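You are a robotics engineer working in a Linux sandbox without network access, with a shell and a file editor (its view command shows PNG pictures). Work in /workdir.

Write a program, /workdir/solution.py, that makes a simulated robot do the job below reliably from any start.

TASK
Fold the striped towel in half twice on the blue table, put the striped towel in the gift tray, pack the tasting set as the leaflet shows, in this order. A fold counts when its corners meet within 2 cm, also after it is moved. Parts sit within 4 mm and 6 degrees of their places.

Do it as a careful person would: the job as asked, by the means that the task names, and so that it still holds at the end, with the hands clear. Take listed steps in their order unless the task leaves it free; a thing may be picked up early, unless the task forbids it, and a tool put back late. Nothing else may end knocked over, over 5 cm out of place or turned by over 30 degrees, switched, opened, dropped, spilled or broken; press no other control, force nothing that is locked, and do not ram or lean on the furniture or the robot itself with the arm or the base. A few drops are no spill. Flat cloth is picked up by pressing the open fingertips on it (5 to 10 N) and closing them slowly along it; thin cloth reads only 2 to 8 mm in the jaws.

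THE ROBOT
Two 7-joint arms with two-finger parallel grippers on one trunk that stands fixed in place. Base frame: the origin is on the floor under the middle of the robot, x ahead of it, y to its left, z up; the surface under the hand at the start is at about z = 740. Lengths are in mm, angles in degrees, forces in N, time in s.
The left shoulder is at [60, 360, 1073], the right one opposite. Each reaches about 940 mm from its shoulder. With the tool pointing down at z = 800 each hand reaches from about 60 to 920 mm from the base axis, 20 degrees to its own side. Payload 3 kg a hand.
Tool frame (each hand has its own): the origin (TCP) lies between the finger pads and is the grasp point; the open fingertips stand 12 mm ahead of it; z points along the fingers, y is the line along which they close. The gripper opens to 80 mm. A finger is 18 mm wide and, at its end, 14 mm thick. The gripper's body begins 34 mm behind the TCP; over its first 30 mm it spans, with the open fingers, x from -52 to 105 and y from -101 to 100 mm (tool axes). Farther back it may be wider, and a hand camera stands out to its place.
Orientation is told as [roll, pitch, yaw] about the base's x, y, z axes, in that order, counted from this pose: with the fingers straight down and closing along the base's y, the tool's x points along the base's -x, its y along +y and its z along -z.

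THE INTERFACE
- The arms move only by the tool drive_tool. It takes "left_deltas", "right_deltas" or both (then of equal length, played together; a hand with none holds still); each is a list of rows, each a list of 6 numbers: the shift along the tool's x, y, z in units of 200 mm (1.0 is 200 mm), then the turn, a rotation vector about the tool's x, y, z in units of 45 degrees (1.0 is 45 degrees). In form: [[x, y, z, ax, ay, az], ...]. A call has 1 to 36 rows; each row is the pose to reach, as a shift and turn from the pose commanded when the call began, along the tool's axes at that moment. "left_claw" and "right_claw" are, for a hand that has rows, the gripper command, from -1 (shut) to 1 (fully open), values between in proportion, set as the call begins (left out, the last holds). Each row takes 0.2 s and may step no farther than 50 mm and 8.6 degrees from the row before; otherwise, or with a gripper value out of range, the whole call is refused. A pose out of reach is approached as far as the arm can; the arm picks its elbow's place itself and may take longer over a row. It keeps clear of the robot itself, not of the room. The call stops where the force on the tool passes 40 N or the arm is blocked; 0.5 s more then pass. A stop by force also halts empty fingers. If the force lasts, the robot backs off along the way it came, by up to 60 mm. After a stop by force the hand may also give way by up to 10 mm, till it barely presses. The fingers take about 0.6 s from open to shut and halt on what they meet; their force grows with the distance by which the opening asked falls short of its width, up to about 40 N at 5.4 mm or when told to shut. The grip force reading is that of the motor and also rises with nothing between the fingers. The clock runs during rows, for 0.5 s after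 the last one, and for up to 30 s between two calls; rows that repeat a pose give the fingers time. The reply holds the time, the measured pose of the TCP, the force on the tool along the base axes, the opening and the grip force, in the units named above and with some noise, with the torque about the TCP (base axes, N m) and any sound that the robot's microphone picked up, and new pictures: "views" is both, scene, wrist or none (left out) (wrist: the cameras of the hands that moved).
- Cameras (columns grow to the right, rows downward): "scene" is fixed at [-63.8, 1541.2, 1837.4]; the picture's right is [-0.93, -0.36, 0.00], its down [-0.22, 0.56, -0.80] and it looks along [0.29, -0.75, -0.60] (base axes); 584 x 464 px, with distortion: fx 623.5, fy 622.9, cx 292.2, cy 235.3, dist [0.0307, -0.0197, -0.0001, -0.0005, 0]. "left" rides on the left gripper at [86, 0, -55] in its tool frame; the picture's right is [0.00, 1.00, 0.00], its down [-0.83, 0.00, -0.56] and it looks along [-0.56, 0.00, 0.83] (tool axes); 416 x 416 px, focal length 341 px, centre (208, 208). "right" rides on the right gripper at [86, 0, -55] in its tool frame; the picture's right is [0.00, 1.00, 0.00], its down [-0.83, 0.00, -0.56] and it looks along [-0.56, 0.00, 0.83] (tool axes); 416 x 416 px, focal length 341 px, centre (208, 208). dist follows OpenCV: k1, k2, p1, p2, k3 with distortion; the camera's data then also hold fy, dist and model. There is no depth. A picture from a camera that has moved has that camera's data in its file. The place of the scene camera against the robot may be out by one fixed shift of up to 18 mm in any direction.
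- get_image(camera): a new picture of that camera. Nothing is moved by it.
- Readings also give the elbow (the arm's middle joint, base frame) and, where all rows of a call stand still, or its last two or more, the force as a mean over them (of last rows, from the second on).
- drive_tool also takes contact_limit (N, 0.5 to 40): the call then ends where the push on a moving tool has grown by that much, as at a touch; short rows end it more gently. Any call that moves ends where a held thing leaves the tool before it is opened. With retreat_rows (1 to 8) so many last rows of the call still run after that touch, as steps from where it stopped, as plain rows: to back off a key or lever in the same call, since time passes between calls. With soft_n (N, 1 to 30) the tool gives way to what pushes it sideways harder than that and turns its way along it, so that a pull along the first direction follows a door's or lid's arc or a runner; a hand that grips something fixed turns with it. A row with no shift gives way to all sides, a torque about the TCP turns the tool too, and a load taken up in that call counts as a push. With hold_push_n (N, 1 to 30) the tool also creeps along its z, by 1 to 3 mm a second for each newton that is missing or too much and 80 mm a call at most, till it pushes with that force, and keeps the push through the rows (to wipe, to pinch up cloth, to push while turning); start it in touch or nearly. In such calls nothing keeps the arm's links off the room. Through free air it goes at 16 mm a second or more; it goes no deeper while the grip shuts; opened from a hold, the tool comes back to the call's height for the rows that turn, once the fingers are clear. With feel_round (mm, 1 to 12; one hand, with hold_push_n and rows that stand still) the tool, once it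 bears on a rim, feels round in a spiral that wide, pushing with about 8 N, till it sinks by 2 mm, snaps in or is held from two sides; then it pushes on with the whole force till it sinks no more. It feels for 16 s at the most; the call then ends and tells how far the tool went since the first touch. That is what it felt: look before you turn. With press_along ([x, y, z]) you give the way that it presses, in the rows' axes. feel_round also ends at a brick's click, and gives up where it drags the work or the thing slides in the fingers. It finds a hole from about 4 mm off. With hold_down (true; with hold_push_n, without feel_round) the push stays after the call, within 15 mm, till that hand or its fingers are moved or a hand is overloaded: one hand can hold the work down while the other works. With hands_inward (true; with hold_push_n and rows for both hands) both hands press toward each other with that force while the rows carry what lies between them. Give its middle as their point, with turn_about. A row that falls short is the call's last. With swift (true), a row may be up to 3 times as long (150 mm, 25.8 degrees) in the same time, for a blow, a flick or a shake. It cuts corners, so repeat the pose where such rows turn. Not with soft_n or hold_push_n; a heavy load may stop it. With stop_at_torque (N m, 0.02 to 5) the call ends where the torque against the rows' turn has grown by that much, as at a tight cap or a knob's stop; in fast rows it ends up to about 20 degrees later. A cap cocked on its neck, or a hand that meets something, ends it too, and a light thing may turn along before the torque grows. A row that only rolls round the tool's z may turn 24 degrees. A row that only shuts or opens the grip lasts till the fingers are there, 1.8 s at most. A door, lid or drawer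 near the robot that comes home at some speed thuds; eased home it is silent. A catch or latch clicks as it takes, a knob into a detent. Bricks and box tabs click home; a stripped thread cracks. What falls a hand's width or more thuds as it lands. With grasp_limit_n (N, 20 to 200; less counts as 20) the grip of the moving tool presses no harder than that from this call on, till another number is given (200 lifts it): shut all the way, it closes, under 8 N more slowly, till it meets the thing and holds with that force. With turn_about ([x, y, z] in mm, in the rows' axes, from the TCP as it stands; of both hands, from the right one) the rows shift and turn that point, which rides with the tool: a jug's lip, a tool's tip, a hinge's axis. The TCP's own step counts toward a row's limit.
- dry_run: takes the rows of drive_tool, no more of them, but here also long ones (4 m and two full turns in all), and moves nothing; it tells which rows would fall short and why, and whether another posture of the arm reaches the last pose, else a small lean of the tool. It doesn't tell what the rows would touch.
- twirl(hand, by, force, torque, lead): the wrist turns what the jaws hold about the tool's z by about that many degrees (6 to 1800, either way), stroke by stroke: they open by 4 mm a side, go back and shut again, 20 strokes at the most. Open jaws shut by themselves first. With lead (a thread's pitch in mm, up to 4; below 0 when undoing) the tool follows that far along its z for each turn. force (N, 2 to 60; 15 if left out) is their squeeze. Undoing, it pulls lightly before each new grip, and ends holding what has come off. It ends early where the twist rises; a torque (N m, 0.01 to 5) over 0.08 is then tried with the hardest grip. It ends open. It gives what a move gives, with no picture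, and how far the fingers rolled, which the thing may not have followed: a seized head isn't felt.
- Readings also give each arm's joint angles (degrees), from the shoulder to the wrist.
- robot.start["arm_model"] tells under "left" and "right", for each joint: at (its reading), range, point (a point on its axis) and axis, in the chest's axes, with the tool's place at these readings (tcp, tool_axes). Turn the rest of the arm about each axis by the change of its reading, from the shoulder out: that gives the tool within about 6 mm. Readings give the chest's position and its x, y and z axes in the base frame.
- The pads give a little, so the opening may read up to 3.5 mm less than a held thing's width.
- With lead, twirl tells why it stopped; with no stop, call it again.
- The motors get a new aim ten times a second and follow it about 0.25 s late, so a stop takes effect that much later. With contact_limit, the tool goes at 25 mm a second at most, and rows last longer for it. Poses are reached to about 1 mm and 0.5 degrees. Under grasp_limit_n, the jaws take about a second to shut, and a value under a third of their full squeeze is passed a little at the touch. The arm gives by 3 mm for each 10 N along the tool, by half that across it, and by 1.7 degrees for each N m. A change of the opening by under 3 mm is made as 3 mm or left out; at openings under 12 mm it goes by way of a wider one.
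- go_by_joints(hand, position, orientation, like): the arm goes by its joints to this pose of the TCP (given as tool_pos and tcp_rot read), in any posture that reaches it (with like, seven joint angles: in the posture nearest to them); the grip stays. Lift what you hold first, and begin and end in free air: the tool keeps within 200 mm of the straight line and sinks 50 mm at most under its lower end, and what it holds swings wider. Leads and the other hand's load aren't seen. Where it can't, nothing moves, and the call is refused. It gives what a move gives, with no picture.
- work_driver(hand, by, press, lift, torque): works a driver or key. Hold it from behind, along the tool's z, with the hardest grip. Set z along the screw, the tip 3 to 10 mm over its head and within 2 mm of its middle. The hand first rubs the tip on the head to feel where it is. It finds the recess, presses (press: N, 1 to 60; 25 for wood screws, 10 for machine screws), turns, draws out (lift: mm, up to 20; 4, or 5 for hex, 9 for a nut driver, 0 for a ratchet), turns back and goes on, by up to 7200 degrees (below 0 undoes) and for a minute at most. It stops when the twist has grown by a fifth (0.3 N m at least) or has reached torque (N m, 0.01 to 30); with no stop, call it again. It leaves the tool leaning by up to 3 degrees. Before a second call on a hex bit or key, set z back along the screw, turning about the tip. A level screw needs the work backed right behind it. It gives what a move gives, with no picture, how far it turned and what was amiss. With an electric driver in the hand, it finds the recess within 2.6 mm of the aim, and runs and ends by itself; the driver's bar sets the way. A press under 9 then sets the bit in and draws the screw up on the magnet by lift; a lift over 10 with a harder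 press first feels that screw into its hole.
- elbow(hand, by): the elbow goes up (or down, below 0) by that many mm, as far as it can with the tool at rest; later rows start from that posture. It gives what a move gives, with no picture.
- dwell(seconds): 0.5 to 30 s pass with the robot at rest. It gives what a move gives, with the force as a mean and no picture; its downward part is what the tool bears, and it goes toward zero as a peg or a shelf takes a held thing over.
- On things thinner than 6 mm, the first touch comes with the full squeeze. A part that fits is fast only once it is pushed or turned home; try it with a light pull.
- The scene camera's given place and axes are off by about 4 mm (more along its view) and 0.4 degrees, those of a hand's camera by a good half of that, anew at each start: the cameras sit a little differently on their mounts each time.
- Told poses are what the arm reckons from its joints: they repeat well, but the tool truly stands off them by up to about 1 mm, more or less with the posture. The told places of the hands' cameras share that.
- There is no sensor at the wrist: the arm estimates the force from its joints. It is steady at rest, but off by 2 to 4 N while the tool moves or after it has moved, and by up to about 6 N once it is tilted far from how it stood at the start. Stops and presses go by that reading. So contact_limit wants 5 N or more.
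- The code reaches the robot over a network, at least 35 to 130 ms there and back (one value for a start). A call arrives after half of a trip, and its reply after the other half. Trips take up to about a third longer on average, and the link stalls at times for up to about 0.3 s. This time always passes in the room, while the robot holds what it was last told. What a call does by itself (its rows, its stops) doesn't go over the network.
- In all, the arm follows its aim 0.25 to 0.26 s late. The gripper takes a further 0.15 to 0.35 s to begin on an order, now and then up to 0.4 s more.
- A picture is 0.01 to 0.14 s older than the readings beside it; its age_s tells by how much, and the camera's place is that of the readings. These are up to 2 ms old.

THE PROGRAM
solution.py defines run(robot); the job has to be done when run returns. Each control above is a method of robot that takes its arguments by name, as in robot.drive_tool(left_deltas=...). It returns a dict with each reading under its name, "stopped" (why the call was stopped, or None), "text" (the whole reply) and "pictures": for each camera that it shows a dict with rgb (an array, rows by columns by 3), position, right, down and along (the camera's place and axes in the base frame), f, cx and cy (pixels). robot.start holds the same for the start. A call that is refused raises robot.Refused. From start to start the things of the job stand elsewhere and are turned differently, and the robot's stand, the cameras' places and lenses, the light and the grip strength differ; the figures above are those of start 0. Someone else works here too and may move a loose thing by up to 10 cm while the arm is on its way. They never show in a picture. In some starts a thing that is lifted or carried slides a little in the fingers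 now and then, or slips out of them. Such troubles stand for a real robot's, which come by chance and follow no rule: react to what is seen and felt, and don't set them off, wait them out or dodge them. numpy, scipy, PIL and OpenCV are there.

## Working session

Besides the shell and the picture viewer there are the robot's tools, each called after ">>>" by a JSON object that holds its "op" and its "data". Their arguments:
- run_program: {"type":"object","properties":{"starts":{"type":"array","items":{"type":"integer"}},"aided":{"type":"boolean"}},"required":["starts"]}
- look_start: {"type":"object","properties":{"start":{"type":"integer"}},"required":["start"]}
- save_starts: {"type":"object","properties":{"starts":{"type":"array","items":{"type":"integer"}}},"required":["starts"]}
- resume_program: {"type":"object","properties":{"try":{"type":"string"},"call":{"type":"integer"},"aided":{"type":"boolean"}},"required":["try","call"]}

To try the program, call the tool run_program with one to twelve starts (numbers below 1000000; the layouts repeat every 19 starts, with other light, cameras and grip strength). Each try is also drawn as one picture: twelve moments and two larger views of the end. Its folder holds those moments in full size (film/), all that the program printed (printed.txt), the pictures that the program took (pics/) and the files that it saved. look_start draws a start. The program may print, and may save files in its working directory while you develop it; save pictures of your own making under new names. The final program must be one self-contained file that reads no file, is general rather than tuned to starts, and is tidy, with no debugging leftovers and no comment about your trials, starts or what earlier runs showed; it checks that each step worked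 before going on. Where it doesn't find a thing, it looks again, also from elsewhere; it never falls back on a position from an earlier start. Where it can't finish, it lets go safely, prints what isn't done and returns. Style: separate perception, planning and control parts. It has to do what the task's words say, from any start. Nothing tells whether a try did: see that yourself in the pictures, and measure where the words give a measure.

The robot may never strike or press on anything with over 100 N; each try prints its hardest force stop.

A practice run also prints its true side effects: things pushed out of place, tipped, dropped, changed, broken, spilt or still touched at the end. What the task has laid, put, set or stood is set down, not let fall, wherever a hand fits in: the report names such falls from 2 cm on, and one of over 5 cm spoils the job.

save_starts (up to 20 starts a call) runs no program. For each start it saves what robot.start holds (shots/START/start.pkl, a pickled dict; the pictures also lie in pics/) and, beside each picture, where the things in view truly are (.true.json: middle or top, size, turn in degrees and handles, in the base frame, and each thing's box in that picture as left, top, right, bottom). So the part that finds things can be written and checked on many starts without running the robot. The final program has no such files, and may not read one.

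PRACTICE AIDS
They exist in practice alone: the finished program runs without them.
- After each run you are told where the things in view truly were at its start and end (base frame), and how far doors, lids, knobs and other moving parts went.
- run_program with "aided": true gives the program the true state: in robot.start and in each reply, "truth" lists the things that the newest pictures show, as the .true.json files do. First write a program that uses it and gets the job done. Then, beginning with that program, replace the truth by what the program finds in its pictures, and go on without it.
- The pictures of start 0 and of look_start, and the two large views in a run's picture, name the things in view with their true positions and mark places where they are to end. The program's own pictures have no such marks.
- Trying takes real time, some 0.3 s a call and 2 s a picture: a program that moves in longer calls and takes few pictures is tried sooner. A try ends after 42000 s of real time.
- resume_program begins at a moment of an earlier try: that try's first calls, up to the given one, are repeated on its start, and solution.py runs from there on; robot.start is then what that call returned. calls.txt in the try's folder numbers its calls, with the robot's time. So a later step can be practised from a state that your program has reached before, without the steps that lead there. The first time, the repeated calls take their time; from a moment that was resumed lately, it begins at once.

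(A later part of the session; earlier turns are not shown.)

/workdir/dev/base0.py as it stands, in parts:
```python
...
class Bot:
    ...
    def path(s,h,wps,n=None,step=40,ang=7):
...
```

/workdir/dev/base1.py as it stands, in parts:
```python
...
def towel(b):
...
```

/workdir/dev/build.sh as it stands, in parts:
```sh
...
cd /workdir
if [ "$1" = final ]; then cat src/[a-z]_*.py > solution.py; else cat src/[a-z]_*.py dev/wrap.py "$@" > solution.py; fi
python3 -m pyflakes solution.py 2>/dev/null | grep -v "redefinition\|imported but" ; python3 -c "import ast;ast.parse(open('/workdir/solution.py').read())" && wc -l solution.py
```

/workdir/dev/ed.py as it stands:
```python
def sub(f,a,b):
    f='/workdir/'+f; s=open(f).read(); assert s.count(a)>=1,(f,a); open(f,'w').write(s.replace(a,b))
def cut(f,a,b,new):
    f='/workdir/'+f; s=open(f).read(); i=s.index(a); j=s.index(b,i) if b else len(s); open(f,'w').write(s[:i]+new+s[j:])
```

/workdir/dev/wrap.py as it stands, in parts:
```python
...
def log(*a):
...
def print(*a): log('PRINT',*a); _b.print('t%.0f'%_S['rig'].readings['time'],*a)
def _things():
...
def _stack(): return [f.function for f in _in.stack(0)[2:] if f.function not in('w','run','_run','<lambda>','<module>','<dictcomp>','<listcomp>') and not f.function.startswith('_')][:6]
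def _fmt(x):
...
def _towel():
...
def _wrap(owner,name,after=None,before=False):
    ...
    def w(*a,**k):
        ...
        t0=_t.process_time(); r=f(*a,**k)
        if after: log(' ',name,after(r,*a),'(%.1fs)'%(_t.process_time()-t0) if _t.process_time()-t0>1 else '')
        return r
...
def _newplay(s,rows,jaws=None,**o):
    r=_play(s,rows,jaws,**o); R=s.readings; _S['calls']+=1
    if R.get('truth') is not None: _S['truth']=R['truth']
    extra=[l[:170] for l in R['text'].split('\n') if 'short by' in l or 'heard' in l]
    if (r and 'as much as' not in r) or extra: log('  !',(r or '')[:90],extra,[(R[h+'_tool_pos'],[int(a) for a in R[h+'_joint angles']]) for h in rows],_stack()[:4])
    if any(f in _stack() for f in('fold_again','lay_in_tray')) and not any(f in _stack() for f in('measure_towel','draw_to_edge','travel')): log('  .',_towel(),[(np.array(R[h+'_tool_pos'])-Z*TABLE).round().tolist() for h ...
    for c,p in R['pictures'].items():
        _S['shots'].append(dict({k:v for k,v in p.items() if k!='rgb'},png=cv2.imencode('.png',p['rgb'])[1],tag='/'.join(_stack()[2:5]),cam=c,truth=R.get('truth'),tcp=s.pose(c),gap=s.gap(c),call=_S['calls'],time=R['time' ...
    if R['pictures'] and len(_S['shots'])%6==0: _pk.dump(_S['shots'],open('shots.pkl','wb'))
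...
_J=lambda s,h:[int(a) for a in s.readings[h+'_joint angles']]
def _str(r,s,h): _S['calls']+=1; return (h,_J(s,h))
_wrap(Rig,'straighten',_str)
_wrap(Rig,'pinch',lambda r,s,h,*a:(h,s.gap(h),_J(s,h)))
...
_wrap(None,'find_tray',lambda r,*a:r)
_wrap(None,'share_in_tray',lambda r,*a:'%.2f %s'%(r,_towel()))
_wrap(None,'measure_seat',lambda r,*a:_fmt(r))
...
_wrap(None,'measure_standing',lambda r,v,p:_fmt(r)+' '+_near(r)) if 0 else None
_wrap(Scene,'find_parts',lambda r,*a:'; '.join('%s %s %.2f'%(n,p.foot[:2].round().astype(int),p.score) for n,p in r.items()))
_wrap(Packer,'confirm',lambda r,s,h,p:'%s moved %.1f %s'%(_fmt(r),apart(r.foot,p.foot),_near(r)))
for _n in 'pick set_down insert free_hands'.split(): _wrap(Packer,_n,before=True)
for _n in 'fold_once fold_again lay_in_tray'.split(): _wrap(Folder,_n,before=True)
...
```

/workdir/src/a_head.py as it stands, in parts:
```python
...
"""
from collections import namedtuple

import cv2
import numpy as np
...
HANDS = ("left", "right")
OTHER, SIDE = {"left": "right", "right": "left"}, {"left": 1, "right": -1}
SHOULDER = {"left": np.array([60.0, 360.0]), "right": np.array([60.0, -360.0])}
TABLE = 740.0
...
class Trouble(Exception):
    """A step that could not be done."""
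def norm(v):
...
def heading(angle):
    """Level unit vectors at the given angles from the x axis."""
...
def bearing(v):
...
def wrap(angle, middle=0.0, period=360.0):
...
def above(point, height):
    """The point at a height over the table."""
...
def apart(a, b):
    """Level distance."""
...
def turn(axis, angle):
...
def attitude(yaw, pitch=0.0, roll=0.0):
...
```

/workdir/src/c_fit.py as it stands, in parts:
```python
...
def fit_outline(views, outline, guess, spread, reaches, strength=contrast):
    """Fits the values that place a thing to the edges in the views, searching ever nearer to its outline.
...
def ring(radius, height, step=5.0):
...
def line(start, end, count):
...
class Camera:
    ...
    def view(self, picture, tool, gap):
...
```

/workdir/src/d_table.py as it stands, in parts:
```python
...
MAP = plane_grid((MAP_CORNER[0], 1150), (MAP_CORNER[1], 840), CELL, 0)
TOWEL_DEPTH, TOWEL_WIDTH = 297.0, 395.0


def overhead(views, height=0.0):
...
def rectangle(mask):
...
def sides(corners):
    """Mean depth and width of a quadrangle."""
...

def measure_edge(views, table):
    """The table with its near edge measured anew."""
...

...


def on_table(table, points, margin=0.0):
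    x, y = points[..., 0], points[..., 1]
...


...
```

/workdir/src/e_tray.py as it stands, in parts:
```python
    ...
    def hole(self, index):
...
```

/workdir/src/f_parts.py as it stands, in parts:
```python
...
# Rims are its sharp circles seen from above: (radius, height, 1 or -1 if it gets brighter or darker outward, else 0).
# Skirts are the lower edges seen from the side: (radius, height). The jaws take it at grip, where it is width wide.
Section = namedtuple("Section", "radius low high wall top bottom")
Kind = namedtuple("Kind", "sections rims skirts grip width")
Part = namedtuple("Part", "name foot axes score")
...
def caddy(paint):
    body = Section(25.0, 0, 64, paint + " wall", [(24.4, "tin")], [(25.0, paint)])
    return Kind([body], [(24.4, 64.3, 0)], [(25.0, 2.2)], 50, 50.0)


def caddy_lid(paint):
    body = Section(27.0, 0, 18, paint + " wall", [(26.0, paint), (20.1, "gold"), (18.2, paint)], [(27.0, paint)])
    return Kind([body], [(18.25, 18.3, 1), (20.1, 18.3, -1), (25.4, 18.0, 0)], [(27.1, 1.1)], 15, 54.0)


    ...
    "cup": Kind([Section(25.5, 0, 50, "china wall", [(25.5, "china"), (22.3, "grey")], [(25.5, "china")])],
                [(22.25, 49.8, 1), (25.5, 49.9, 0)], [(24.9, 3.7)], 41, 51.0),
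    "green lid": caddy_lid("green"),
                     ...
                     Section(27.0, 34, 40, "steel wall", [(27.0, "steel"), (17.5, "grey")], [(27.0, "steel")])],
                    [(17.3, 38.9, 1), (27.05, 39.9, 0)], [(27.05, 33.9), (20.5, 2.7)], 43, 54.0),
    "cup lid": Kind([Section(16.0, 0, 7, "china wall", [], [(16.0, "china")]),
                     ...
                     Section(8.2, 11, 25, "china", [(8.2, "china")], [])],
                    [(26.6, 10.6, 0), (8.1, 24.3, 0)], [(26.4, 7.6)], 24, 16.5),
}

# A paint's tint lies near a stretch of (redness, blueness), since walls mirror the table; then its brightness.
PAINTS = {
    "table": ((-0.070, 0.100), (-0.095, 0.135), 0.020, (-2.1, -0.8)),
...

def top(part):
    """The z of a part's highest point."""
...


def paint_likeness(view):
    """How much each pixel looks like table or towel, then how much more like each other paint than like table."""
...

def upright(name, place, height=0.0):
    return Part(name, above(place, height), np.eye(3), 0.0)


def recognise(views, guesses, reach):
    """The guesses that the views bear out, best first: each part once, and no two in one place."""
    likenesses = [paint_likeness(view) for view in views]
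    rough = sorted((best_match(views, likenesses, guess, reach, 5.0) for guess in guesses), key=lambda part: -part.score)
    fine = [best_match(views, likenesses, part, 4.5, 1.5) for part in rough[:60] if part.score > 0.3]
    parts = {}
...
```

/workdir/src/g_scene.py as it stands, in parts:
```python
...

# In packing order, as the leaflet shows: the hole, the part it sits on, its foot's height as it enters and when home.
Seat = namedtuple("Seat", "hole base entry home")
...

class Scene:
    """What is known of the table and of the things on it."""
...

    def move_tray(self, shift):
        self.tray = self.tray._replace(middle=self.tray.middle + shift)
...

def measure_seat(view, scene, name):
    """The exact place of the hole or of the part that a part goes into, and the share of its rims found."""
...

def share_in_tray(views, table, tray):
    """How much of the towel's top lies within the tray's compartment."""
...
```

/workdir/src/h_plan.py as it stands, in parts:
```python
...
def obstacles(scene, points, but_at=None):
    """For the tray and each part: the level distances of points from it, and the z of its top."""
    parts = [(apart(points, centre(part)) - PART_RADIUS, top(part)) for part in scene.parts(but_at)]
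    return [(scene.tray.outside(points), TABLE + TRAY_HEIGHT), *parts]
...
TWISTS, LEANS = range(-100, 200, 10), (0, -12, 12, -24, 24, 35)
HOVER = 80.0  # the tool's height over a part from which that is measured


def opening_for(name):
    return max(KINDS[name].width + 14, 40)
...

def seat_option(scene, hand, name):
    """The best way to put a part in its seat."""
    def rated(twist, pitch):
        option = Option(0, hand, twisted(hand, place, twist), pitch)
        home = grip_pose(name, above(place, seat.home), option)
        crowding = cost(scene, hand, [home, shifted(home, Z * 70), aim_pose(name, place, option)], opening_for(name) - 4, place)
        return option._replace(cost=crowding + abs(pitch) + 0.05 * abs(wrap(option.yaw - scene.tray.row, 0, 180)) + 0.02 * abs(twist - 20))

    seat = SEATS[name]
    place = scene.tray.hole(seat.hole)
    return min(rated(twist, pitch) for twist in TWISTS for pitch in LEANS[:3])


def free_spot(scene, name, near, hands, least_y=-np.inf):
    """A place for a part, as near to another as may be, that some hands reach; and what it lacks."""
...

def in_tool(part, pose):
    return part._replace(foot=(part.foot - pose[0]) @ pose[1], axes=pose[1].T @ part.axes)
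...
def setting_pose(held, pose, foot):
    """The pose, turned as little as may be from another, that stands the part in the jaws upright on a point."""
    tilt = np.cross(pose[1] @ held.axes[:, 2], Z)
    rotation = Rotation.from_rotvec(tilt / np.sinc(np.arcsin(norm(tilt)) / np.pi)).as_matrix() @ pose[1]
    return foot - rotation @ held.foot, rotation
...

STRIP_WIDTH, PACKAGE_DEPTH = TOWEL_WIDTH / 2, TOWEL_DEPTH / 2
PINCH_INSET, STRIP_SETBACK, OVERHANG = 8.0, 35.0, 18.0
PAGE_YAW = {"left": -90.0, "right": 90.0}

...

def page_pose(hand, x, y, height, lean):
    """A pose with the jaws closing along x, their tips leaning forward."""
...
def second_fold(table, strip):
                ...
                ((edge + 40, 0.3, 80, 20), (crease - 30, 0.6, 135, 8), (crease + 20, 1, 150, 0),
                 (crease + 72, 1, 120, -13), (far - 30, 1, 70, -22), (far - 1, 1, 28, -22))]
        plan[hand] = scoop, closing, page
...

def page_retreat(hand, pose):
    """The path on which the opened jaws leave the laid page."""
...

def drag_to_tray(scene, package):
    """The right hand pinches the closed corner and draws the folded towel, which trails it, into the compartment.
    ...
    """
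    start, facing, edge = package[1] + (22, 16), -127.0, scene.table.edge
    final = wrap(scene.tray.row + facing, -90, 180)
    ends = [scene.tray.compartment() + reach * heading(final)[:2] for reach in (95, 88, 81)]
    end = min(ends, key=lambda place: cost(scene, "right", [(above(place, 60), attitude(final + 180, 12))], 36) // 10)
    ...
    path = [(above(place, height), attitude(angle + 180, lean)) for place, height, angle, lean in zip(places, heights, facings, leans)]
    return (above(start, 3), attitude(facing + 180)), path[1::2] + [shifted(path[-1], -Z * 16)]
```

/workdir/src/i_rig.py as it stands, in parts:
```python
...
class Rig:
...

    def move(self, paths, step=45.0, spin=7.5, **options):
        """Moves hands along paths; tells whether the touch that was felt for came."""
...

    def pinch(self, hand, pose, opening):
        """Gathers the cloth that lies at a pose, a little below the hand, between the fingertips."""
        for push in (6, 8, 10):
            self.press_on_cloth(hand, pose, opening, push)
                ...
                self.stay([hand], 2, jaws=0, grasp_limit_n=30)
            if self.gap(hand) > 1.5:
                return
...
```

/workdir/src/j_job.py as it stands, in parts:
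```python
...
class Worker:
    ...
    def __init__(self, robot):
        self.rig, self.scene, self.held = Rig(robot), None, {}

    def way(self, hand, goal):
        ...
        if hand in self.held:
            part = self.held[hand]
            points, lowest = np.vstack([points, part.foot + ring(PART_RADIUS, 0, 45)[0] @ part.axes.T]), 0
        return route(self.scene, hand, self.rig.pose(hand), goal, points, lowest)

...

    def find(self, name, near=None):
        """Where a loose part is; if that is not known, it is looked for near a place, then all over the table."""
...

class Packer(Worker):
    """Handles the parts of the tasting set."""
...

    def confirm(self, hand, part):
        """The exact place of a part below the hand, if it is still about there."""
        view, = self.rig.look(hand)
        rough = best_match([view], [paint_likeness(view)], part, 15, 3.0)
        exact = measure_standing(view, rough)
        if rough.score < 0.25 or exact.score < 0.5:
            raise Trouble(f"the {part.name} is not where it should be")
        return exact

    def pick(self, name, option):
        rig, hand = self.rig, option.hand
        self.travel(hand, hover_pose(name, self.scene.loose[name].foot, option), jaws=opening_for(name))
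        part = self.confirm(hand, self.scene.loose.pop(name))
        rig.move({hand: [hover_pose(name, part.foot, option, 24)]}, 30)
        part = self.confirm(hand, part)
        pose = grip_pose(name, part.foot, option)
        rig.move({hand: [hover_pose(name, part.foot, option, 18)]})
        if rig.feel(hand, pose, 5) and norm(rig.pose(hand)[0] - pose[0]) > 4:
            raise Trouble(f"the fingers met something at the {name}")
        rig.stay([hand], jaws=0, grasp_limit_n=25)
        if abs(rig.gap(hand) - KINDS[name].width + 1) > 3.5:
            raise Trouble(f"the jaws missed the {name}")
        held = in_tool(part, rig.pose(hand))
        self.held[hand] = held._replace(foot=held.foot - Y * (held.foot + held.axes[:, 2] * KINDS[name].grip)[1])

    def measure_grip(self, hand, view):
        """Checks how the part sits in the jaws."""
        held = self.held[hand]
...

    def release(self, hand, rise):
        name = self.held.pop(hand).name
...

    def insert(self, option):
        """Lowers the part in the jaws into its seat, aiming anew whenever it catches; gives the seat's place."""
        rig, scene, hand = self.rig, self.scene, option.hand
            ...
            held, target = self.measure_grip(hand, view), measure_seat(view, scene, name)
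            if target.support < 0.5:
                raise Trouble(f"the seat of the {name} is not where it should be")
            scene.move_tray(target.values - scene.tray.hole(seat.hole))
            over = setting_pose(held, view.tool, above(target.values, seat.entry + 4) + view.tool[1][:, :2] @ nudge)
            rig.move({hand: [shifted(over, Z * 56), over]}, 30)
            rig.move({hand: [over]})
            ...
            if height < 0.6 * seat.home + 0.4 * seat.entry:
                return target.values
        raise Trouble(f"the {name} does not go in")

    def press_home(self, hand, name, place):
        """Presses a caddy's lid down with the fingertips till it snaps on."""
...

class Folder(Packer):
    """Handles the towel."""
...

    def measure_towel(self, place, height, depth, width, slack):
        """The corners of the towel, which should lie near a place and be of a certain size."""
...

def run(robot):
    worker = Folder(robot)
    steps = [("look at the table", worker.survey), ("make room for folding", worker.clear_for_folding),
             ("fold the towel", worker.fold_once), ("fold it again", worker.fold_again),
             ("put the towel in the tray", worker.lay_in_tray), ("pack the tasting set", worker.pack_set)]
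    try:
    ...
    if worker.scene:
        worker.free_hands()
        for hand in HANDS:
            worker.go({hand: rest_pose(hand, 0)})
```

```bash
cd /workdir; cp -r src tmp/src_028; python3 - <<'E'
exec(open('dev/ed.py').read())
D='src/d_table.py'
cut(D,'def measure_edge','def on_table','''def blue_begins(views, x, right, left, height, reaches):
    """The x, near a given one, from which on the table's blue is seen between two values of y."""
    def outline(values, _):
        return *line(above((values[0], right), height), above((values[0], left), height), 120), np.full(120, True)

    return fit_outline(views, outline, [x], [5.0], reaches, onto_table).values[0]


def measure_edge(views, table):
    """The table with its near edge measured anew."""
    return table._replace(edge=blue_begins(views, *table, 0, (6, 3)))


''')
sub(D,'TOWEL_DEPTH, TOWEL_WIDTH = 297.0, 395.0\n','''TOWEL_DEPTH, TOWEL_WIDTH = 297.0, 395.0
STRIP_WIDTH, PACKAGE_DEPTH = TOWEL_WIDTH / 2, TOWEL_DEPTH / 2
''')
open('src/d_table.py','a').write('''

def count_folds(corners):
    """How often the towel has been folded, going by its size; None if it is out of shape."""
    sizes = [(TOWEL_DEPTH, TOWEL_WIDTH), (TOWEL_DEPTH - 9, STRIP_WIDTH), (PACKAGE_DEPTH, STRIP_WIDTH)]
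    misfits = np.abs(np.subtract(sizes, sides(corners))).max(1)
    return int(np.argmin(misfits)) if misfits.min() < 30 else None
''')
F='src/f_parts.py'
sub(F,'''# Skirts are the lower edges seen from the side: (radius, height). The jaws take it at grip, where it is width wide.
''','''# Skirts are the lower edges seen from the side: (radius, height). The jaws take it at grip, where it is width wide.
# Tilts are those at which it can come to rest when it has fallen over.
''')
sub(F,'"sections rims skirts grip width"','"sections rims skirts grip width tilts"')
sub(F,'[(25.0, 2.2)], 50, 50.0)','[(25.0, 2.2)], 50, 50.0, (90, 180))')
sub(F,'[(27.1, 1.1)], 15, 54.0)','[(27.1, 1.1)], 15, 54.0, (90, 180))')
sub(F,'[(24.9, 3.7)], 41, 51.0)','[(24.9, 3.7)], 41, 51.0, (90, 180))')
sub(F,'(20.5, 2.7)], 43, 54.0)','(20.5, 2.7)], 43, 54.0, (79, 180))')
sub(F,'[(26.4, 7.6)], 24, 16.5)','[(26.4, 7.6)], 24, 16.5, (143,))')
cut(F,'def top(part)','def paint_likeness','''def hull(part):
    """Points round the edges of a part."""
    return part.foot + HULLS[part.name] @ part.axes.T


def tilt(part):
    return np.degrees(np.arccos(np.clip(part.axes[2, 2], -1, 1)))


def upright(name, place, height=0.0):
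    return Part(name, above(place, height), np.eye(3), 0.0)


def resting(name, place, height, axes):
    """A part that is turned in any way and rests on a surface at a height."""
    part = Part(name, np.zeros(3), axes, 0.0)
    return part._replace(foot=above(place - centre(part)[:2], height - hull(part)[:, 2].min()))


def stances(name, place, height):
    """The ways in which a part may have come to rest at a place."""
    return [resting(name, place, height, turn(Z, yaw) @ turn(Y, angle))
            for angle in (0, *KINDS[name].tilts) for yaw in range(0, 360 if angle % 180 else 1, 30)]


''')
cut(F,'def upright(name, place, height=0.0):\n    return Part(name, above(place, height), np.eye(3), 0.0)\n\n\ndef recognise','def recognise','''def refine(views, likenesses, part, reach, step):
    """The best match nearby; a fallen part may also point another way."""
    def turned(angle):
        return part._replace(foot=centre(part) + turn(Z, angle) @ (part.foot - centre(part)), axes=turn(Z, angle) @ part.axes)

    angles = (-14, -7, 0, 7, 14) if 10 < tilt(part) < 170 else (0,)
    return max((best_match(views, likenesses, turned(angle), reach, step) for angle in angles), key=lambda each: each.score)


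''')
sub(F,'fine = [best_match(views, likenesses, part, 4.5, 1.5)','fine = [refine(views, likenesses, part, 4.5, 1.5)')
sub(F,'''
# A paint's tint lies''','''HULLS = {name: np.concatenate([ring(section.radius, height, 30)[0] for section in kind.sections
                               for height in (section.low, section.high)]) for name, kind in KINDS.items()}

# A paint's tint lies''')
G='src/g_scene.py'
cut(G,'    def move_tray','def measure_seat','''    def move_tray(self, tray):
        self.tray = tray
        self.packed = {name: upright(name, tray.hole(SEATS[name].hole), SEATS[name].home) for name in self.packed}

    def is_clear(self, part):
        """Whether a part could be there, beside or on top of the clutter and the packed parts."""
        return self.from_clutter(part.foot) > 15 and all(
            apart(centre(part), other.foot) > 40 or hull(part)[:, 2].min() > hull(other)[:, 2].max() - 3 for other in self.packed.values())

    def find_parts(self, views, lost=None):
        """The loose parts that the views show; one that was lost may also lie fallen over or in the tray."""
        places = [place for place in likely_places(views, self.table)
                  if self.from_clutter(place) > 0 and not self.tray.covers(place, 10)]
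        guesses = [upright(name, place) for name in KINDS if name not in (*self.packed, lost) for place in places]
        if lost:
            grid = MAP[::16, ::16, :2]
            supports = [(place, 0.0) for place in places]
            supports += [(place, 13.0 if self.tray.contains(place, 0) else INSERT_TOP) for place in grid[self.tray.covers(grid, 10)]]
            supports += [(part.foot[:2], hull(part)[:, 2].max() - TABLE) for part in self.packed.values()]
            guesses += [part for place, height in supports for part in stances(lost, place, height)]
        return recognise(views, guesses, 25, self.is_clear)


''')
sub(F,'def recognise(views, guesses, reach):','def recognise(views, guesses, reach, is_possible):')
sub(F,'''    rough = sorted((best_match(views, likenesses, guess, reach, 5.0) for guess in guesses), key=lambda part: -part.score)
''','''    rough = [best_match(views, likenesses, guess, reach, 5.0) for guess in guesses]
    rough = sorted(filter(is_possible, rough), key=lambda part: -part.score)
''')
P='src/h_plan.py'
sub(P,'top(part)) for part in','hull(part)[:, 2].max()) for part in')
sub(P,'STRIP_WIDTH, PACKAGE_DEPTH = TOWEL_WIDTH / 2, TOWEL_DEPTH / 2\n','')
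cut(P,'def opening_for','def seat_option','''def opening_for(part):
    return 76 if tilt(part) > 10 else max(KINDS[part.name].width + 14, 40)


def grip_pose(part, option):
    """The pose in which the jaws hold a part, near its upper end."""
    along = KINDS[part.name].grip
    point = part.foot + part.axes[:, 2] * (along if tilt(part) < 120 else tallness(part.name) - along)
    height = max(point[2], hull(part)[:, 2].min() + 15) + 9 * abs(np.sin(np.radians(option.pitch)))
    return np.r_[point[:2], height], attitude(option.yaw, option.pitch)


def hover_pose(part, option, height=HOVER):
    pose = grip_pose(part, option)
    return backed(pose, hull(part)[:, 2].max() - pose[0][2] + height)


def aim_pose(name, place, option):
    """The pose from which both a part in the jaws and its seat are in view."""
    pose = grip_pose(upright(name, place, SEATS[name].entry + 62), option)
    return shifted(pose, -36 * pose[1][:, 0])


def rated_grip(scene, part, hand, yaw, pitch):
    option = Option(0, hand, yaw, pitch)
    poses = [grip_pose(part, option), hover_pose(part, option)]
    return option._replace(cost=cost(scene, hand, poses, opening_for(part), centre(part)) + overreach(hand, part.foot)
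                           + 0.02 * abs(wrist_angles(hand, poses[0])[0] - 20) + 0.4 * abs(pitch))


def table_option(scene, hand, part, pitches=LEANS):
    """The best way to take an upright part or to set it down."""
    return min(rated_grip(scene, part, hand, twisted(hand, part.foot, twist), pitch) for twist in TWISTS for pitch in pitches)


''')
sub(P,'''        home = grip_pose(name, above(place, seat.home), option)
        crowding = cost(scene, hand, [home, shifted(home, Z * 70), aim_pose(name, place, option)], opening_for(name) - 4, place)
''','''        home = grip_pose(part, option)
        crowding = cost(scene, hand, [home, shifted(home, Z * 70), aim_pose(name, place, option)], opening_for(part) - 4, place)
''')
sub(P,'''    seat = SEATS[name]
    place = scene.tray.hole(seat.hole)
    return min(rated''','''    place = scene.tray.hole(SEATS[name].hole)
    part = upright(name, place, SEATS[name].home)
    return min(rated''')
cut(P,'def free_spot','def in_tool','''def free_spot(scene, name, near, hands, least_y=-np.inf, room=110.0, reach=720.0):
    """A place for a part, as near to another as may be, that some hands reach; and what it lacks."""
    table, places = scene.table, MAP[::6, ::6].reshape(-1, 3)
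    x, y = places[:, 0], places[:, 1]
    lacks = [table.edge + room - 40 - x, table.right + room - 50 - y, y - table.left + room - 50, least_y - y,
             room + 30 - scene.from_clutter(places), room - scene.tray.outside(places)]
    for hand in hands:
        radii = apart(places, SHOULDER[hand])
        lacks += [360 - radii, radii - reach, overreach(hand, places - SIDE[hand] * Y * 30)]
    lacks += [room - apart(places, centre(part)) for part in scene.parts() if part.name != name]
    lack = np.clip(lacks, 0, None).sum(0)
    best = np.argmin(apart(places, near) + 20 * lack)
    return places[best], lack[best]


def relocation(scene, name, hands=(), least_y=-np.inf):
    """How to take an upright part, and where to stand it so that some hands reach it."""
    part, plans = scene.loose[name], []
    for hand in HANDS:
        option = table_option(scene, hand, part)
        spot, lack = free_spot(scene, name, part.foot, {hand, *hands}, least_y)
        plans.append((option.cost + lack, option, spot))
    return min(plans, key=lambda plan: plan[0])[1:]


def righting(scene, part):
    """How to take a fallen part, and the pose in which to let it go again.

    Where there is room, the hand leans far over to take it and far back to put it down, which turns it
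    toward upright. Else the part is only laid where there is such room, pointing away from the arm.
    """
    pointing = bearing(part.axes[:, 2])
    yaws = np.arange(0, 360, 15) if tilt(part) > 170 else pointing + np.array([0, 180])
    plain = min(rated_grip(scene, part, hand, yaw, pitch) for hand in HANDS for yaw in yaws for pitch in LEANS)
    leaning = [rated_grip(scene, part, hand, yaw, LEAN_OVER) for hand in HANDS for yaw in yaws
               if abs(wrap(yaw - twisted(hand, part.foot, 0))) < 65 and (tilt(part) > 170 or yaw == pointing)]
    grip = min((option for option in leaning if option.cost < FEASIBLE), default=plain)
    spot = free_spot(scene, part.name, part.foot, [grip.hand], room=165, reach=590)[0]
    outward = twisted(grip.hand, spot, 0)
    if grip is plain:
        rotation = attitude(outward + (0 if tilt(part) > 170 else grip.yaw - pointing), grip.pitch)
    else:
        rotation = attitude(outward, LEAN_BACK)
    held = in_tool(part, grip_pose(part, grip))
    return grip, (resting(part.name, spot[:2], 0, rotation @ held.axes).foot - rotation @ held.foot, rotation)


''')
sub(P,'HOVER = 80.0','LEAN_OVER, LEAN_BACK = 47, -33  # as far as the hand can lean near the table\nHOVER = 80.0')
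sub(P,'''    tilt = np.cross(pose[1] @ held.axes[:, 2], Z)
    rotation = Rotation.from_rotvec(tilt / np.sinc(np.arcsin(norm(tilt)) / np.pi)).as_matrix() @ pose[1]''','''    axis = np.cross(pose[1] @ held.axes[:, 2], Z)
    rotation = Rotation.from_rotvec(axis / np.sinc(np.arcsin(norm(axis)) / np.pi)).as_matrix() @ pose[1]''')
sub(P,'''                 (crease + 72, 1, 120, -13), (far - 30, 1, 70, -22), (far - 1, 1, 28, -22))]''','''                 (crease + 72, 1, 120, -13), (far - 30, 1, 70, -22))]''')
sub(P,'''def page_retreat(hand, pose):''','''def page_landing(hand, pose, far):
    """The pose that lays the page's end on the far end of the lower half."""
    return page_pose(hand, far - 11, pose[0][1], 28, -22)


def page_retreat(hand, pose):''')
sub(P,'''def drag_to_tray(scene, package):''','''def drag_to_tray(scene, corner, facing):''')
sub(P,'''    start, facing, edge = package[1] + (22, 16), -127.0, scene.table.edge
    final = wrap(scene.tray.row + facing, -90, 180)
    ends = [scene.tray.compartment() + reach * heading(final)[:2] for reach in (95, 88, 81)]''','''    start, edge = corner - 16 * heading(facing)[:2], scene.table.edge
    final = wrap(scene.tray.row + DIAGONAL, -90, 180)
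    ends = [scene.tray.compartment() + reach * heading(final)[:2] for reach in (104, 97, 90)]''')
sub(P,'PAGE_YAW = {','DIAGONAL = -127.0  # the way from the folded towel\'s open corner to its closed one\nPAGE_YAW = {')
sub(P,'shifted(path[-1], -Z * 16)]','shifted(path[-1], -Z * 11)]')
E
sed -n '/^def drag_to_tray/,$p' src/h_plan.py | head -12
```

```text
def drag_to_tray(scene, corner, facing):
    """The right hand pinches the closed corner and draws the folded towel, which trails it, into the compartment.

    Gives the pinch and the path.
    """
    start, edge = corner - 16 * heading(facing)[:2], scene.table.edge
    final = wrap(scene.tray.row + DIAGONAL, -90, 180)
    ends = [scene.tray.compartment() + reach * heading(final)[:2] for reach in (104, 97, 90)]
    end = min(ends, key=lambda place: cost(scene, "right", [(above(place, 60), attitude(final + 180, 12))], 36) // 10)

    def badness(values):
        places, facings, slants = trail(start, facing, [values[:2], values[2:], end])
```

```bash
cd /workdir; python3 - <<'E'
exec(open('dev/ed.py').read())
P='src/h_plan.py'
sub(P,'for reach in (104, 97, 90)]','for reach in (100, 94, 88)]')
sub(P,'''    return (above(start, 3), attitude(facing + 180)), path''','''    pinch = above(start, 22 if scene.tray.covers(start, 35) else 3), attitude(facing + 180)
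    return pinch, path''')
sub(P,'''def page_pose(hand''','''def slide_to_edge(table, strip):
    """How far along x the strip has to go for its near end to overhang the table's edge."""
    return table.edge - OVERHANG + TOWEL_DEPTH - strip[2:, 0].mean()


def page_pose(hand''')
G='src/g_scene.py'
cut(G,'    def is_clear','    def find_parts','''    def is_home(self, part):
        seat = SEATS[part.name]
        return tilt(part) < 10 and norm(part.foot - above(self.tray.hole(seat.hole), seat.home)) < 7

    def is_possible(self, part):
        """Whether a part could be there: in its seat, or else clear of the clutter and the packed parts."""
        beneath = [other for other in self.packed.values() if apart(centre(part), other.foot) < 40]
        on_top = all(hull(part)[:, 2].min() > hull(other)[:, 2].max() - 3 for other in beneath)
        return self.is_home(part) or (on_top and self.from_clutter(part.foot) > 15)

    def supports(self, name):
        """Places and heights in the tray at which a part could rest."""
        grid, tray = MAP[::16, ::16, :2], self.tray
        return [*((place, 13.0 if tray.contains(place, 0) else INSERT_TOP) for place in grid[tray.covers(grid, 10)]),
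                *((tray.hole(index), TRAY_FLOOR) for index in (-1, 0, 1)), (tray.hole(SEATS[name].hole), SEATS[name].home),
                *((part.foot[:2], hull(part)[:, 2].max() - TABLE) for part in self.packed.values())]

''')
cut(G,'''        if lost:
            grid''','def measure_seat','''        if lost:
            supports = [(place, 0.0) for place in places] + self.supports(lost)
            guesses += [part for place, height in supports for part in stances(lost, place, height)]
        return recognise(views, guesses, 25, self.is_possible)


''')
cut(G,'def share_in_tray',None,'''def lies_in_tray(patch, tray):
    """Whether the towel's patch lies within the tray's compartment."""
    return patch is not None and tray.contains(MAP[patch], 8).mean() > 0.93
''')
R='src/i_rig.py'
sub(R,'''    def move(self, paths''','''    def set_jaws(self, hands, opening, **options):
        """Opens or shuts the jaws; as a stop by force halts them, they are then told again."""
        if self.stay(hands, jaws=opening, **options):
            self.stay(hands, 2, jaws=opening)

    def move(self, paths''')
cut(R,'''        for push in (6, 8, 10):''','''            if self.gap(hand) > 1.5:''','''        for more in (0, 2, 4):
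            self.press_on_cloth(hand, pose, opening, push + more)
            self.set_jaws([hand], 0, grasp_limit_n=30, hold_push_n=push + more)
''')
sub(R,'def pinch(self, hand, pose, opening):','def pinch(self, hand, pose, opening, push):')
J='src/j_job.py'
sub(J,'''        self.rig, self.scene, self.held = Rig(robot), None, {}
''','''        self.rig, self.scene = Rig(robot), None
        self.held = {}  # by hand, the part in its jaws, in the tool's axes
        self.lost_at = {}  # by name, where a part was last
''')
sub(J,'''            part = self.held[hand]
            points, lowest = np.vstack([points, part.foot + ring(PART_RADIUS, 0, 45)[0] @ part.axes.T]), 0
''','''            points, lowest = np.vstack([points, hull(self.held[hand])]), 0
''')
cut(J,'    def find(self, name','class Packer','''    def find(self, name):
        """Where a loose part is; if that is not known, it is looked for where it was last, then all over the table."""
        scene = self.scene
        places = [self.lost_at[name]] if name in self.lost_at else []
        places += [(scene.table.edge + ahead, y) for y, ahead in ((350, 180), (350, 450), (0, 250), (-400, 150), (-400, 420))]
        for place in places:
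            if name not in scene.loose:
                scene.update(scene.find_parts(self.watch(above(place, 20), 450, (-25, 45)), name))
        if name not in scene.loose:
            raise Trouble(f"the {name} was not found")
        return scene.loose[name]

    def watch_tray(self, twists):
        """Views of the whole tray, whose place is taken anew from them."""
        tray = self.scene.tray
        views = self.watch(above(0.3 * tray.middle + 0.7 * tray.compartment(), 15), 470, twists)
        self.scene.move_tray(find_tray(views) or tray)
        return views


''')
cut(J,'    def confirm(self','    def measure_grip','''    def confirm(self, hand, part):
        """The exact place of a part below the hand, if it is still about there."""
        view, = self.rig.look(hand)
        rough = refine([view], [paint_likeness(view)], part, 15, 3.0)
        exact = measure_standing(view, rough) if tilt(part) < 10 else rough
        if rough.score < 0.25 or exact.score < (0.5 if tilt(part) < 10 else 0.35):
            raise Trouble(f"the {part.name} is not where it should be")
        return exact

    def pick(self, name, option):
        rig, hand, part = self.rig, option.hand, self.scene.loose[name]
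        self.travel(hand, hover_pose(part, option), jaws=opening_for(part))
        self.lost_at[name] = self.scene.loose.pop(name).foot
        part = self.confirm(hand, part)
        rig.move({hand: [hover_pose(part, option, 24)]}, 30)
        part = self.confirm(hand, part)
        pose = grip_pose(part, option)
        rig.move({hand: [hover_pose(part, option, 18)]})
        if rig.feel(hand, pose, 5) and norm(rig.pose(hand)[0] - pose[0]) > 4 + 6 * (hull(part)[:, 2].min() > TABLE + 1):
            raise Trouble(f"the fingers met something at the {name}")
        rig.set_jaws([hand], 0, grasp_limit_n=25)
        if rig.gap(hand) < 12 or (tilt(part) < 10 and abs(rig.gap(hand) - KINDS[name].width + 1) > 3.5):
            raise Trouble(f"the jaws missed the {name}")
        held = in_tool(part, rig.pose(hand))
        self.held[hand] = held._replace(foot=held.foot - Y * centre(held)[1])

''')
cut(J,'    def release(self','    def insert','''    def release(self, hand, rise, opening=0.0):
        part = in_base(self.held.pop(hand), self.rig.pose(hand))
        self.lost_at[part.name] = part.foot
        self.rig.set_jaws([hand], max(self.rig.gap(hand) + 11, opening))
        self.rig.move({hand: [backed(self.rig.pose(hand), rise)]}, 25)

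    def set_down(self, hand, spot):
        rig, name = self.rig, self.held[hand].name
        option = table_option(self.scene, hand, upright(name, spot), [wrist_angles(hand, rig.pose(hand))[1]])
        self.travel(hand, grip_pose(upright(name, spot, 22), option))
        held = self.measure_grip(hand, *rig.look(hand))
        rig.feel(hand, setting_pose(held, rig.pose(hand), spot - Z * 5))
        self.scene.loose[name] = upright(name, in_base(held, rig.pose(hand)).foot)
        self.release(hand, 50)

    def stand_up(self, name):
        """Takes a fallen part one step toward standing on its foot."""
        grip, landing = righting(self.scene, self.scene.loose[name])
        self.pick(name, grip)
        self.travel(grip.hand, shifted(landing, Z * 22))
        self.rig.feel(grip.hand, shifted(landing, -Z * 8))
        self.release(grip.hand, 60, 76)

''')
sub(J,'''            if target.support < 0.5:
                raise Trouble(f"the seat of the {name} is not where it should be")
            scene.move_tray(target.values - scene.tray.hole(seat.hole))
''','''            if target.support < 0.5:
                self.watch_tray((-25, 45))
                continue
            scene.move_tray(scene.tray._replace(middle=scene.tray.middle + target.values - scene.tray.hole(seat.hole)))
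''')
sub(J,'''aiming anew whenever it catches; gives the seat's place."""''','''aiming anew whenever it catches."""''')
sub(J,'                return target.values\n','                return\n')
cut(J,'    def press_home','class Folder','''    def press_home(self, hand, lid):
        """Presses a caddy's lid down with the fingertips, ever harder, till it snaps on."""
        rig = self.rig
        home = (lid.foot + Z * (tallness(lid.name) + 12), rig.pose(hand)[1])
        rig.move({hand: [shifted(home, Z * 16)] * 3}, jaws=20)
        rig.feel(hand, shifted(home, -Z * 3))
        if rig.pose(hand)[0][2] > home[0][2] + 5:
            raise Trouble(f"the {lid.name} lies askew")
        for push in (12, 30):
            if "snap" not in rig.readings["text"]:
                rig.stay([hand], 8, hold_push_n=push)
        if "snap" not in rig.readings["text"]:
            rig.play({hand: [shifted(rig.pose(hand), -Z * depth) for depth in np.linspace(1, 16, 16)]})
        rig.shift([hand], Z * 30)

    def finish(self, name, option):
        """Presses a part home if it needs that, and checks that it sits in its seat."""
        scene, hand, seat = self.scene, option.hand, SEATS[name]
        home = upright(name, scene.tray.hole(seat.hole), seat.home)
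        if seat.snaps:
            self.press_home(hand, home)
        self.travel(hand, aim_pose(name, home.foot, option), jaws=64)
        part = measure_standing(*self.rig.look(hand), home)
        if part.score < 0.5 or apart(part.foot, home.foot) > 5:
            raise Trouble(f"the {name} is not in its seat")
        scene.packed[name] = part

    def pack(self, name):
        """Packs a part, or else brings it within reach of the hand that can."""
        scene, part = self.scene, self.scene.loose[name]
        seatings = sorted(seat_option(scene, hand, name) for hand in HANDS)
        if scene.is_home(part):
            self.travel(seatings[0].hand, hover_pose(scene.loose.pop(name), seatings[0], 40))
            return self.finish(name, seatings[0])
        for seating in seatings:
            grip = table_option(scene, seating.hand, part, [seating.pitch])
            if grip.cost < FEASIBLE / 2 and seating.cost < seatings[0].cost + FEASIBLE / 2:
                self.pick(name, grip)
                self.insert(seating)
                self.release(grip.hand, 30)
                return self.finish(name, seating)
        grip, spot = relocation(scene, name, [seatings[0].hand])
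        self.pick(name, grip)
        self.set_down(grip.hand, spot)

    def put_away(self, hand):
        """Sets the part in the jaws down on a free spot, or failing that where the hand is."""
        rig, part = self.rig, in_base(self.held[hand], self.rig.pose(hand))
        if tilt(part) < 30:
            with suppress(Trouble):
                return self.set_down(hand, free_spot(self.scene, part.name, part.foot, [hand])[0])
        if rig.gap(hand) > 8:
            height = hull(in_base(self.held[hand], rig.pose(hand)))[:, 2].min() - TABLE
            rig.feel(hand, shifted(rig.pose(hand), -Z * (height + 5)))

    def free_hands(self):
        """Lets go of whatever is still in the jaws and lifts the open hands."""
        rig = self.rig
        for hand in HANDS:
            with suppress(Trouble):
                if hand in self.held and rig.gap(hand) > 8:
                    self.put_away(hand)
            if hand in self.held:
                self.lost_at[self.held.pop(hand).name] = rig.pose(hand)[0]
            if rig.pose(hand)[0][2] < TABLE + 150:
                rig.set_jaws([hand], max(rig.gap(hand), 66))
                with suppress(Trouble):
                    rig.move({hand: [backed(rig.pose(hand), 60)]}, 25)

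    def keep_at(self, name, step, done):
        """Takes a step with a part till the aim is reached; after any trouble the part is found and stood up again."""
        for _ in range(12):
            part = self.find(name)
            if tilt(part) < 10 and done(part):
                return
            try:
                step(name) if tilt(part) < 10 else self.stand_up(name)
            except Trouble as trouble:
                print(f"Trying again: {trouble}.")
                self.free_hands()
            if name in self.scene.packed:
                return
        raise Trouble(f"the {name} could not be handled")

    def pack_set(self):
        for name in SEATS:
            self.keep_at(name, self.pack, lambda part: False)


''')
cut(J,'    def measure_towel','def run(robot)','''    def inspect_towel(self, place, folds):
        """Measures the towel, which is expected near a place and folded so often; tells how often it is."""
        scene = self.scene
        for _ in range(3):
            self.go(close_poses(place), jaws=64)
            views = self.rig.look(*HANDS)
            scene.table = measure_edge(views, scene.table)
            corners = find_cloth(views, scene.table, 2 * 2 ** folds)
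            if corners is not None and count_folds(corners) is not None:
                scene.towel = corners
                return count_folds(corners)
            place = place + (50, 0) if corners is None else corners.mean(0) + (20, 0)
        raise Trouble("the towel does not lie as it should")

    def fold_once(self):
        rig, plan = self.rig, first_fold(self.scene)
        rig.shift(["left"], Y * 120, jaws=42)
        for hand in HANDS[::-1]:
            self.go({hand: shifted(plan[hand][0], Z * 45)}, jaws=42)
            rig.pinch(hand, plan[hand][0], 42, 6)
        rig.move({hand: hang + hang[-1:] * 3 for hand, (_, hang, _) in plan.items()}, 25)
        rig.move({hand: lay for hand, (_, _, lay) in plan.items()}, 20)
        rig.set_jaws(HANDS, 40)
        rig.shift(HANDS, (0, -8, 20), Z * 170, step=25)
        rig.shift(["left"], (-60, 240, 60))
        return np.mean([lay[-1][0][:2] for _, _, lay in plan.values()], 0) + (0, STRIP_WIDTH / 2), 1

    def draw_to_edge(self):
        """Slides the strip till its near end overhangs the table's edge."""
        rig, strip = self.rig, self.scene.towel
        pose, shift = (above(strip[:2].mean(0) + (44, 0), 1), attitude(0)), slide_to_edge(self.scene.table, strip)
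        self.go({"left": shifted(close_poses(strip.mean(0))["left"], Y * 120), "right": shifted(pose, Z * 34)}, jaws=50)
        rig.press_on_cloth("right", pose, 50, 5)
        rig.shift(["right"], X * shift, X * shift, step=6, hold_push_n=5)
        rig.shift(["right"], Z * 60, step=25)
        return strip.mean(0) + (shift, 0), 1

    def fold_again(self):
        rig, strip = self.rig, self.scene.towel
        plan = second_fold(self.scene.table, strip)
        rig.move({hand: [shifted(scoop[0], (70, SIDE[hand] * 30, 50))] for hand, (scoop, _, _) in plan.items()}, jaws=80)
        rig.move({hand: scoop[:2] for hand, (scoop, _, _) in plan.items()}, 25)
        rig.move({hand: scoop[2:3] for hand, (scoop, _, _) in plan.items()}, 12)
        rig.move({hand: scoop[3:] for hand, (scoop, _, _) in plan.items()}, 6, 3)
        for opening in plan["left"][1]:
            rig.move({hand: [rig.pose(hand), closing[opening]] for hand, (_, closing, _) in plan.items()}, 9, jaws=opening)
        rig.move({hand: page[:3] for hand, (_, _, page) in plan.items()}, 20)
        rig.move({hand: page[3:] for hand, (_, _, page) in plan.items()}, 15)
        far, (right, left) = strip[2:, 0].mean(), strip[2:, 1]
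        ends = [blue_begins([view], far + 6, right + 8, left - 8, 2, (18, 8, 3)) for view in rig.look(*HANDS)]
        rig.move({hand: [page_landing(hand, rig.pose(hand), np.clip(end, far - 3, far + 18))] for hand, end in zip(HANDS, ends)}, 12)
        rig.set_jaws(HANDS, 24)
        rig.move({hand: page_retreat(hand, rig.pose(hand)) for hand in HANDS}, 15)
        rig.move({hand: [shifted(rig.pose(hand), (0, SIDE[hand] * 70, 60))] for hand in HANDS})
        return strip[2:].mean(0) - (PACKAGE_DEPTH / 2, 0), 2

    def let_go_of_towel(self):
        """Lowers the hands that pinch the towel, opens them and lifts them."""
        rig = self.rig
        hands = [hand for hand in HANDS if rig.gap(hand) < 12]
        if hands:
            with suppress(Trouble):
                rig.move({hand: [shifted(rig.pose(hand), Z * min(TABLE + 45 - rig.pose(hand)[0][2], 0))] for hand in hands}, 20)
            rig.set_jaws(hands, 36)
            rig.shift(hands, Z * 120)

    def fold_towel(self):
        expected = self.scene.towel.mean(0), 0
        for _ in range(9):
            folds = self.inspect_towel(*expected)
            if folds == 2:
                return
            at_edge = abs(slide_to_edge(self.scene.table, self.scene.towel)) < 7
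            try:
                expected = self.fold_once() if folds == 0 else self.fold_again() if at_edge else self.draw_to_edge()
            except Trouble as trouble:
                print(f"Trying again: {trouble}.")
                self.let_go_of_towel()
                self.free_hands()
        raise Trouble("the towel could not be folded")

    def lay_in_tray(self):
        rig, scene = self.rig, self.scene
        corner, facing = scene.towel[1], DIAGONAL
        for _ in range(3):
            pinch, path = drag_to_tray(scene, corner, facing)
            try:
                self.travel("right", shifted(pinch, Z * 42), jaws=56)
                rig.pinch("right", pinch, 56, 8)
                rig.move({"right": path}, 25)
            except Trouble as trouble:
                print(f"Trying again: {trouble}.")
            corner = rig.pose("right")[0]
            self.let_go_of_towel()
            views = self.watch_tray([30])
            if lies_in_tray(cloth_patch(views, scene.table, 15), scene.tray):
                return
            patch = cloth_patch(self.watch(above(corner, 10), 520, (-25, 45)), scene.table, 10)
            if patch is None:
                break
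            corner = min(rectangle(patch), key=lambda each: apart(each, corner))
            facing = wrap(bearing(corner - rectangle(patch).mean(0)), -90)
        raise Trouble("the towel does not lie within the tray")

    def check_result(self):
        scene, views = self.scene, self.watch_tray([30])
        if not lies_in_tray(cloth_patch(views, scene.table, 15), scene.tray):
            raise Trouble("the towel no longer lies within the tray")
        likenesses = [paint_likeness(view) for view in views]
        for name in set(SEATS) - {seat.base for seat in SEATS.values()}:
            if best_match(views, likenesses, scene.packed[name], 6, 1.5).score < 0.25:
                raise Trouble(f"the {name} is no longer in its seat")


''')
sub(J,'''             ("fold the towel", worker.fold_once), ("fold it again", worker.fold_again),
             ("put the towel in the tray", worker.lay_in_tray), ("pack the tasting set", worker.pack_set)]''','''             ("fold the towel twice", worker.fold_towel), ("put the towel in the tray", worker.lay_in_tray),
             ("pack the tasting set", worker.pack_set), ("check the result", worker.check_result)]''')
sub(J,'''        worker.free_hands()
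        for hand in HANDS:
            worker.go({hand: rest_pose(hand, 0)})''','''        worker.free_hands()
        for hand in HANDS:
            with suppress(Trouble):
                worker.go({hand: rest_pose(hand, 0)})''')
sub('src/a_head.py','from collections import namedtuple\n','from collections import namedtuple\nfrom contextlib import suppress\n')
cut(G,'# In packing order','class Scene','''# In packing order, as the leaflet shows: the hole, the part it sits on, its foot's height as it enters and when home,
# and whether it has to be pressed on.
Seat = namedtuple("Seat", "hole base entry home snaps", defaults=[False])
SEATS = {
    "green caddy": Seat(-1, None, INSERT_TOP, TRAY_FLOOR),
    "red caddy": Seat(1, None, INSERT_TOP, TRAY_FLOOR),
    "cup": Seat(0, None, INSERT_TOP, TRAY_FLOOR),
    "green lid": Seat(-1, "green caddy", 69.0, 54.0, True),
    "red lid": Seat(1, "red caddy", 69.0, 54.0, True),
    "infuser": Seat(0, "cup", 55.0, 21.0),
    "cup lid": Seat(0, "infuser", 61.0, 54.0),
}


''')
W='dev/wrap.py'
sub(W,"_wrap(None,'share_in_tray',lambda r,*a:'%.2f %s'%(r,_towel()))","_wrap(None,'lies_in_tray',lambda r,p,t:'share_in_tray %s %s'%(p is not None and round(t.contains(MAP[p],8).mean(),2),_towel()))\n_wrap(None,'blue_begins',lambda r,v,x,a,b,h,*k:'%.1f from %.1f %s'%(r,x,_towel()) if h else '')\n_wrap(None,'righting',lambda r,s,p:'%s -> %s land %s'%(_fmt(p),_fmt(r[0]),_fmt(r[1][0])))")
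sub(W,"if after: log(' ',name,after(r,*a),","if after and after(r,*a)!='': log(' ',name,after(r,*a),")
sub(W,"def _str(r,s,h): _S['calls']+=1; return (h,_J(s,h))\n_wrap(Rig,'straighten',_str)","_st=Rig.straighten\ndef _newst(s,h): _st(s,h); _S['calls']+=1\nRig.straighten=_newst")
sub(W,"('measure_towel','draw_to_edge','travel')","('inspect_towel','draw_to_edge','travel','watch')")
sub(W,"'%s %s %.2f'%(n,p.foot[:2].round().astype(int),p.score)","'%s %s t%.0f %.2f'%(n,(p.foot-Z*TABLE).round().astype(int),tilt(p),p.score)")
sub(W,"'pick set_down insert free_hands'","'pick set_down insert free_hands stand_up'")
sub(W,"    if R.get('truth') is not None: _S['truth']=R['truth']\n","""    if R.get('truth') is not None:
        old=[o for o in _things() if 'centre' in o and 'own_corners' not in o]; _S['truth']=R['truth']; new=[o for o in _things() if 'centre' in o and 'own_corners' not in o]
        if [o['name'] for o in old]==[o['name'] for o in new]:
            for a,b in zip(old,new):
                if norm(np.subtract(a['centre'],b['centre']))>8 and all(apart(b['centre'],s.pose(h)[0])>25 or s.gap(h)>56 or s.gap(h)<8 for h in HANDS): log('  MOVED',a['name'],a['centre'],b['centre'],'tilt',b.get('tilt'),[s.pose(h)[0].round() for h in rows],_stack()[:3])
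""")
E
dev/build.sh; sed -n 1,40p dev/p1.py
```

```text
1783 solution.py
exec(open('/workdir/dev/lib.py').read())
import time
def scene_of(run,s):
    f=f'/workdir/tmp/scene{s}.pkl'
    if os.path.exists(f): d=pickle.load(open(f,'rb')); sc=Scene.__new__(Scene); sc.__dict__.update(d); return sc
    cams={h:Camera() for h in HANDS}; V=[cams[p['cam']].view(p,p['tcp'],p['gap']) for p in load(run,s) if 'survey' in p['tag']]
    tb=find_table(V); sc=Scene(V,tb,find_tray(V),find_cloth(V,tb,2)); sc.loose=sc.find_parts(V); pickle.dump(sc.__dict__,open(f,'wb')); return sc
def true_gap(L,P):
    g=1e9
    for n in('leaflet','samples carton'):
        for o in get(L,n):
            q=(P[:,:2]-o['centre'][:2])@turn(Z,o['yaw'])[:2,:2]; h=P[:,2]-740; a,b,c=np.array(o['size'])*[.5,.5,1]
            if n=='leaflet': d=np.stack([np.abs(q[:,0])-a,(np.abs(q[:,1])-b*(1-h/c))*.94,h-c])
            else: d=np.stack([np.abs(q[:,0])-a,np.abs(q[:,1])-b,h-c])
            g=min(g,np.where(d.max(0)>0,norm(d.T.clip(0)),d.max(0)).min())
    return g
class FakeRig(Rig):
    def __init__(s,L): s.P={h:(np.array([400,SIDE[h]*400,1200.]),attitude(0)) for h in HANDS}; s.G={h:64 for h in HANDS}; s.t=0; s.L=L; s.readings={'text':'snap'}; s.trace=[]; s.worst={}
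    def pose(s,h): return s.P[h]
    def gap(s,h): return s.G[h]
    def is_contorted(s,h): return False
    def play(s,rows,jaws=None,**o):
        n=max(map(len,rows.values())); s.t+=.2*n+.65
        for k in range(n):
            for h,r in rows.items():
                s.P[h]=r[k]; s.trace.append((h,r[k][0])); pts=placed(hand_points(s.G[h]),r[k])
                for key,v in(('strain',-strain(h,r[k])),('clutter',true_gap(s.L,pts))):
                    if v<s.worst.get(key,(1e9,))[0]: s.worst[key]=(round(v),h,s.w.stage,r[k][0].round().tolist(),wrist_angles(h,r[k]).round().tolist())
            a,b=(placed(np.vstack([hand_points(64)[:35]-Z*z for z in(0,60)]),s.P[h]) for h in HANDS); v=norm(a[:,None]-b).min()
            if v<s.worst.get('hands',(1e9,))[0]: s.worst['hands']=(round(v),s.w.stage,[s.P[h][0].round().tolist() for h in HANDS])
        for h in rows:
            if jaws is not None: s.G[h]=jaws if jaws else s.w.width
    def look(s,*hs): s.stay(hs); return [namedtuple('V','tool')(s.P[h]) for h in hs]
class Fake(Folder):
    def __init__(s,sc,L): s.rig=FakeRig(L); s.rig.w=s; s.scene=sc; s.held={}; s.stage=''; s.width=3; s.out=[]
    def confirm(s,h,p): s.rig.look(h); return p
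    def pick(s,n,o): s.width=KINDS[n].width-1; s.out.append('%s:%s %d/%d c%d'%(n,o.hand[0],wrap(o.yaw-bearing(s.scene.loose[n].foot[:2]-SHOULDER[o.hand]),45),o.pitch,o.cost)); super().pick(n,o); s.width=3
    def insert(s,o): s.out.append('IN %d/%d c%d |'%(wrap(o.yaw-s.scene.tray.row),o.pitch,o.cost)); return super().insert(o)
    def measure_towel(s,place,height,depth,width,slack):
        s.go(close_poses(place),jaws=64)
```

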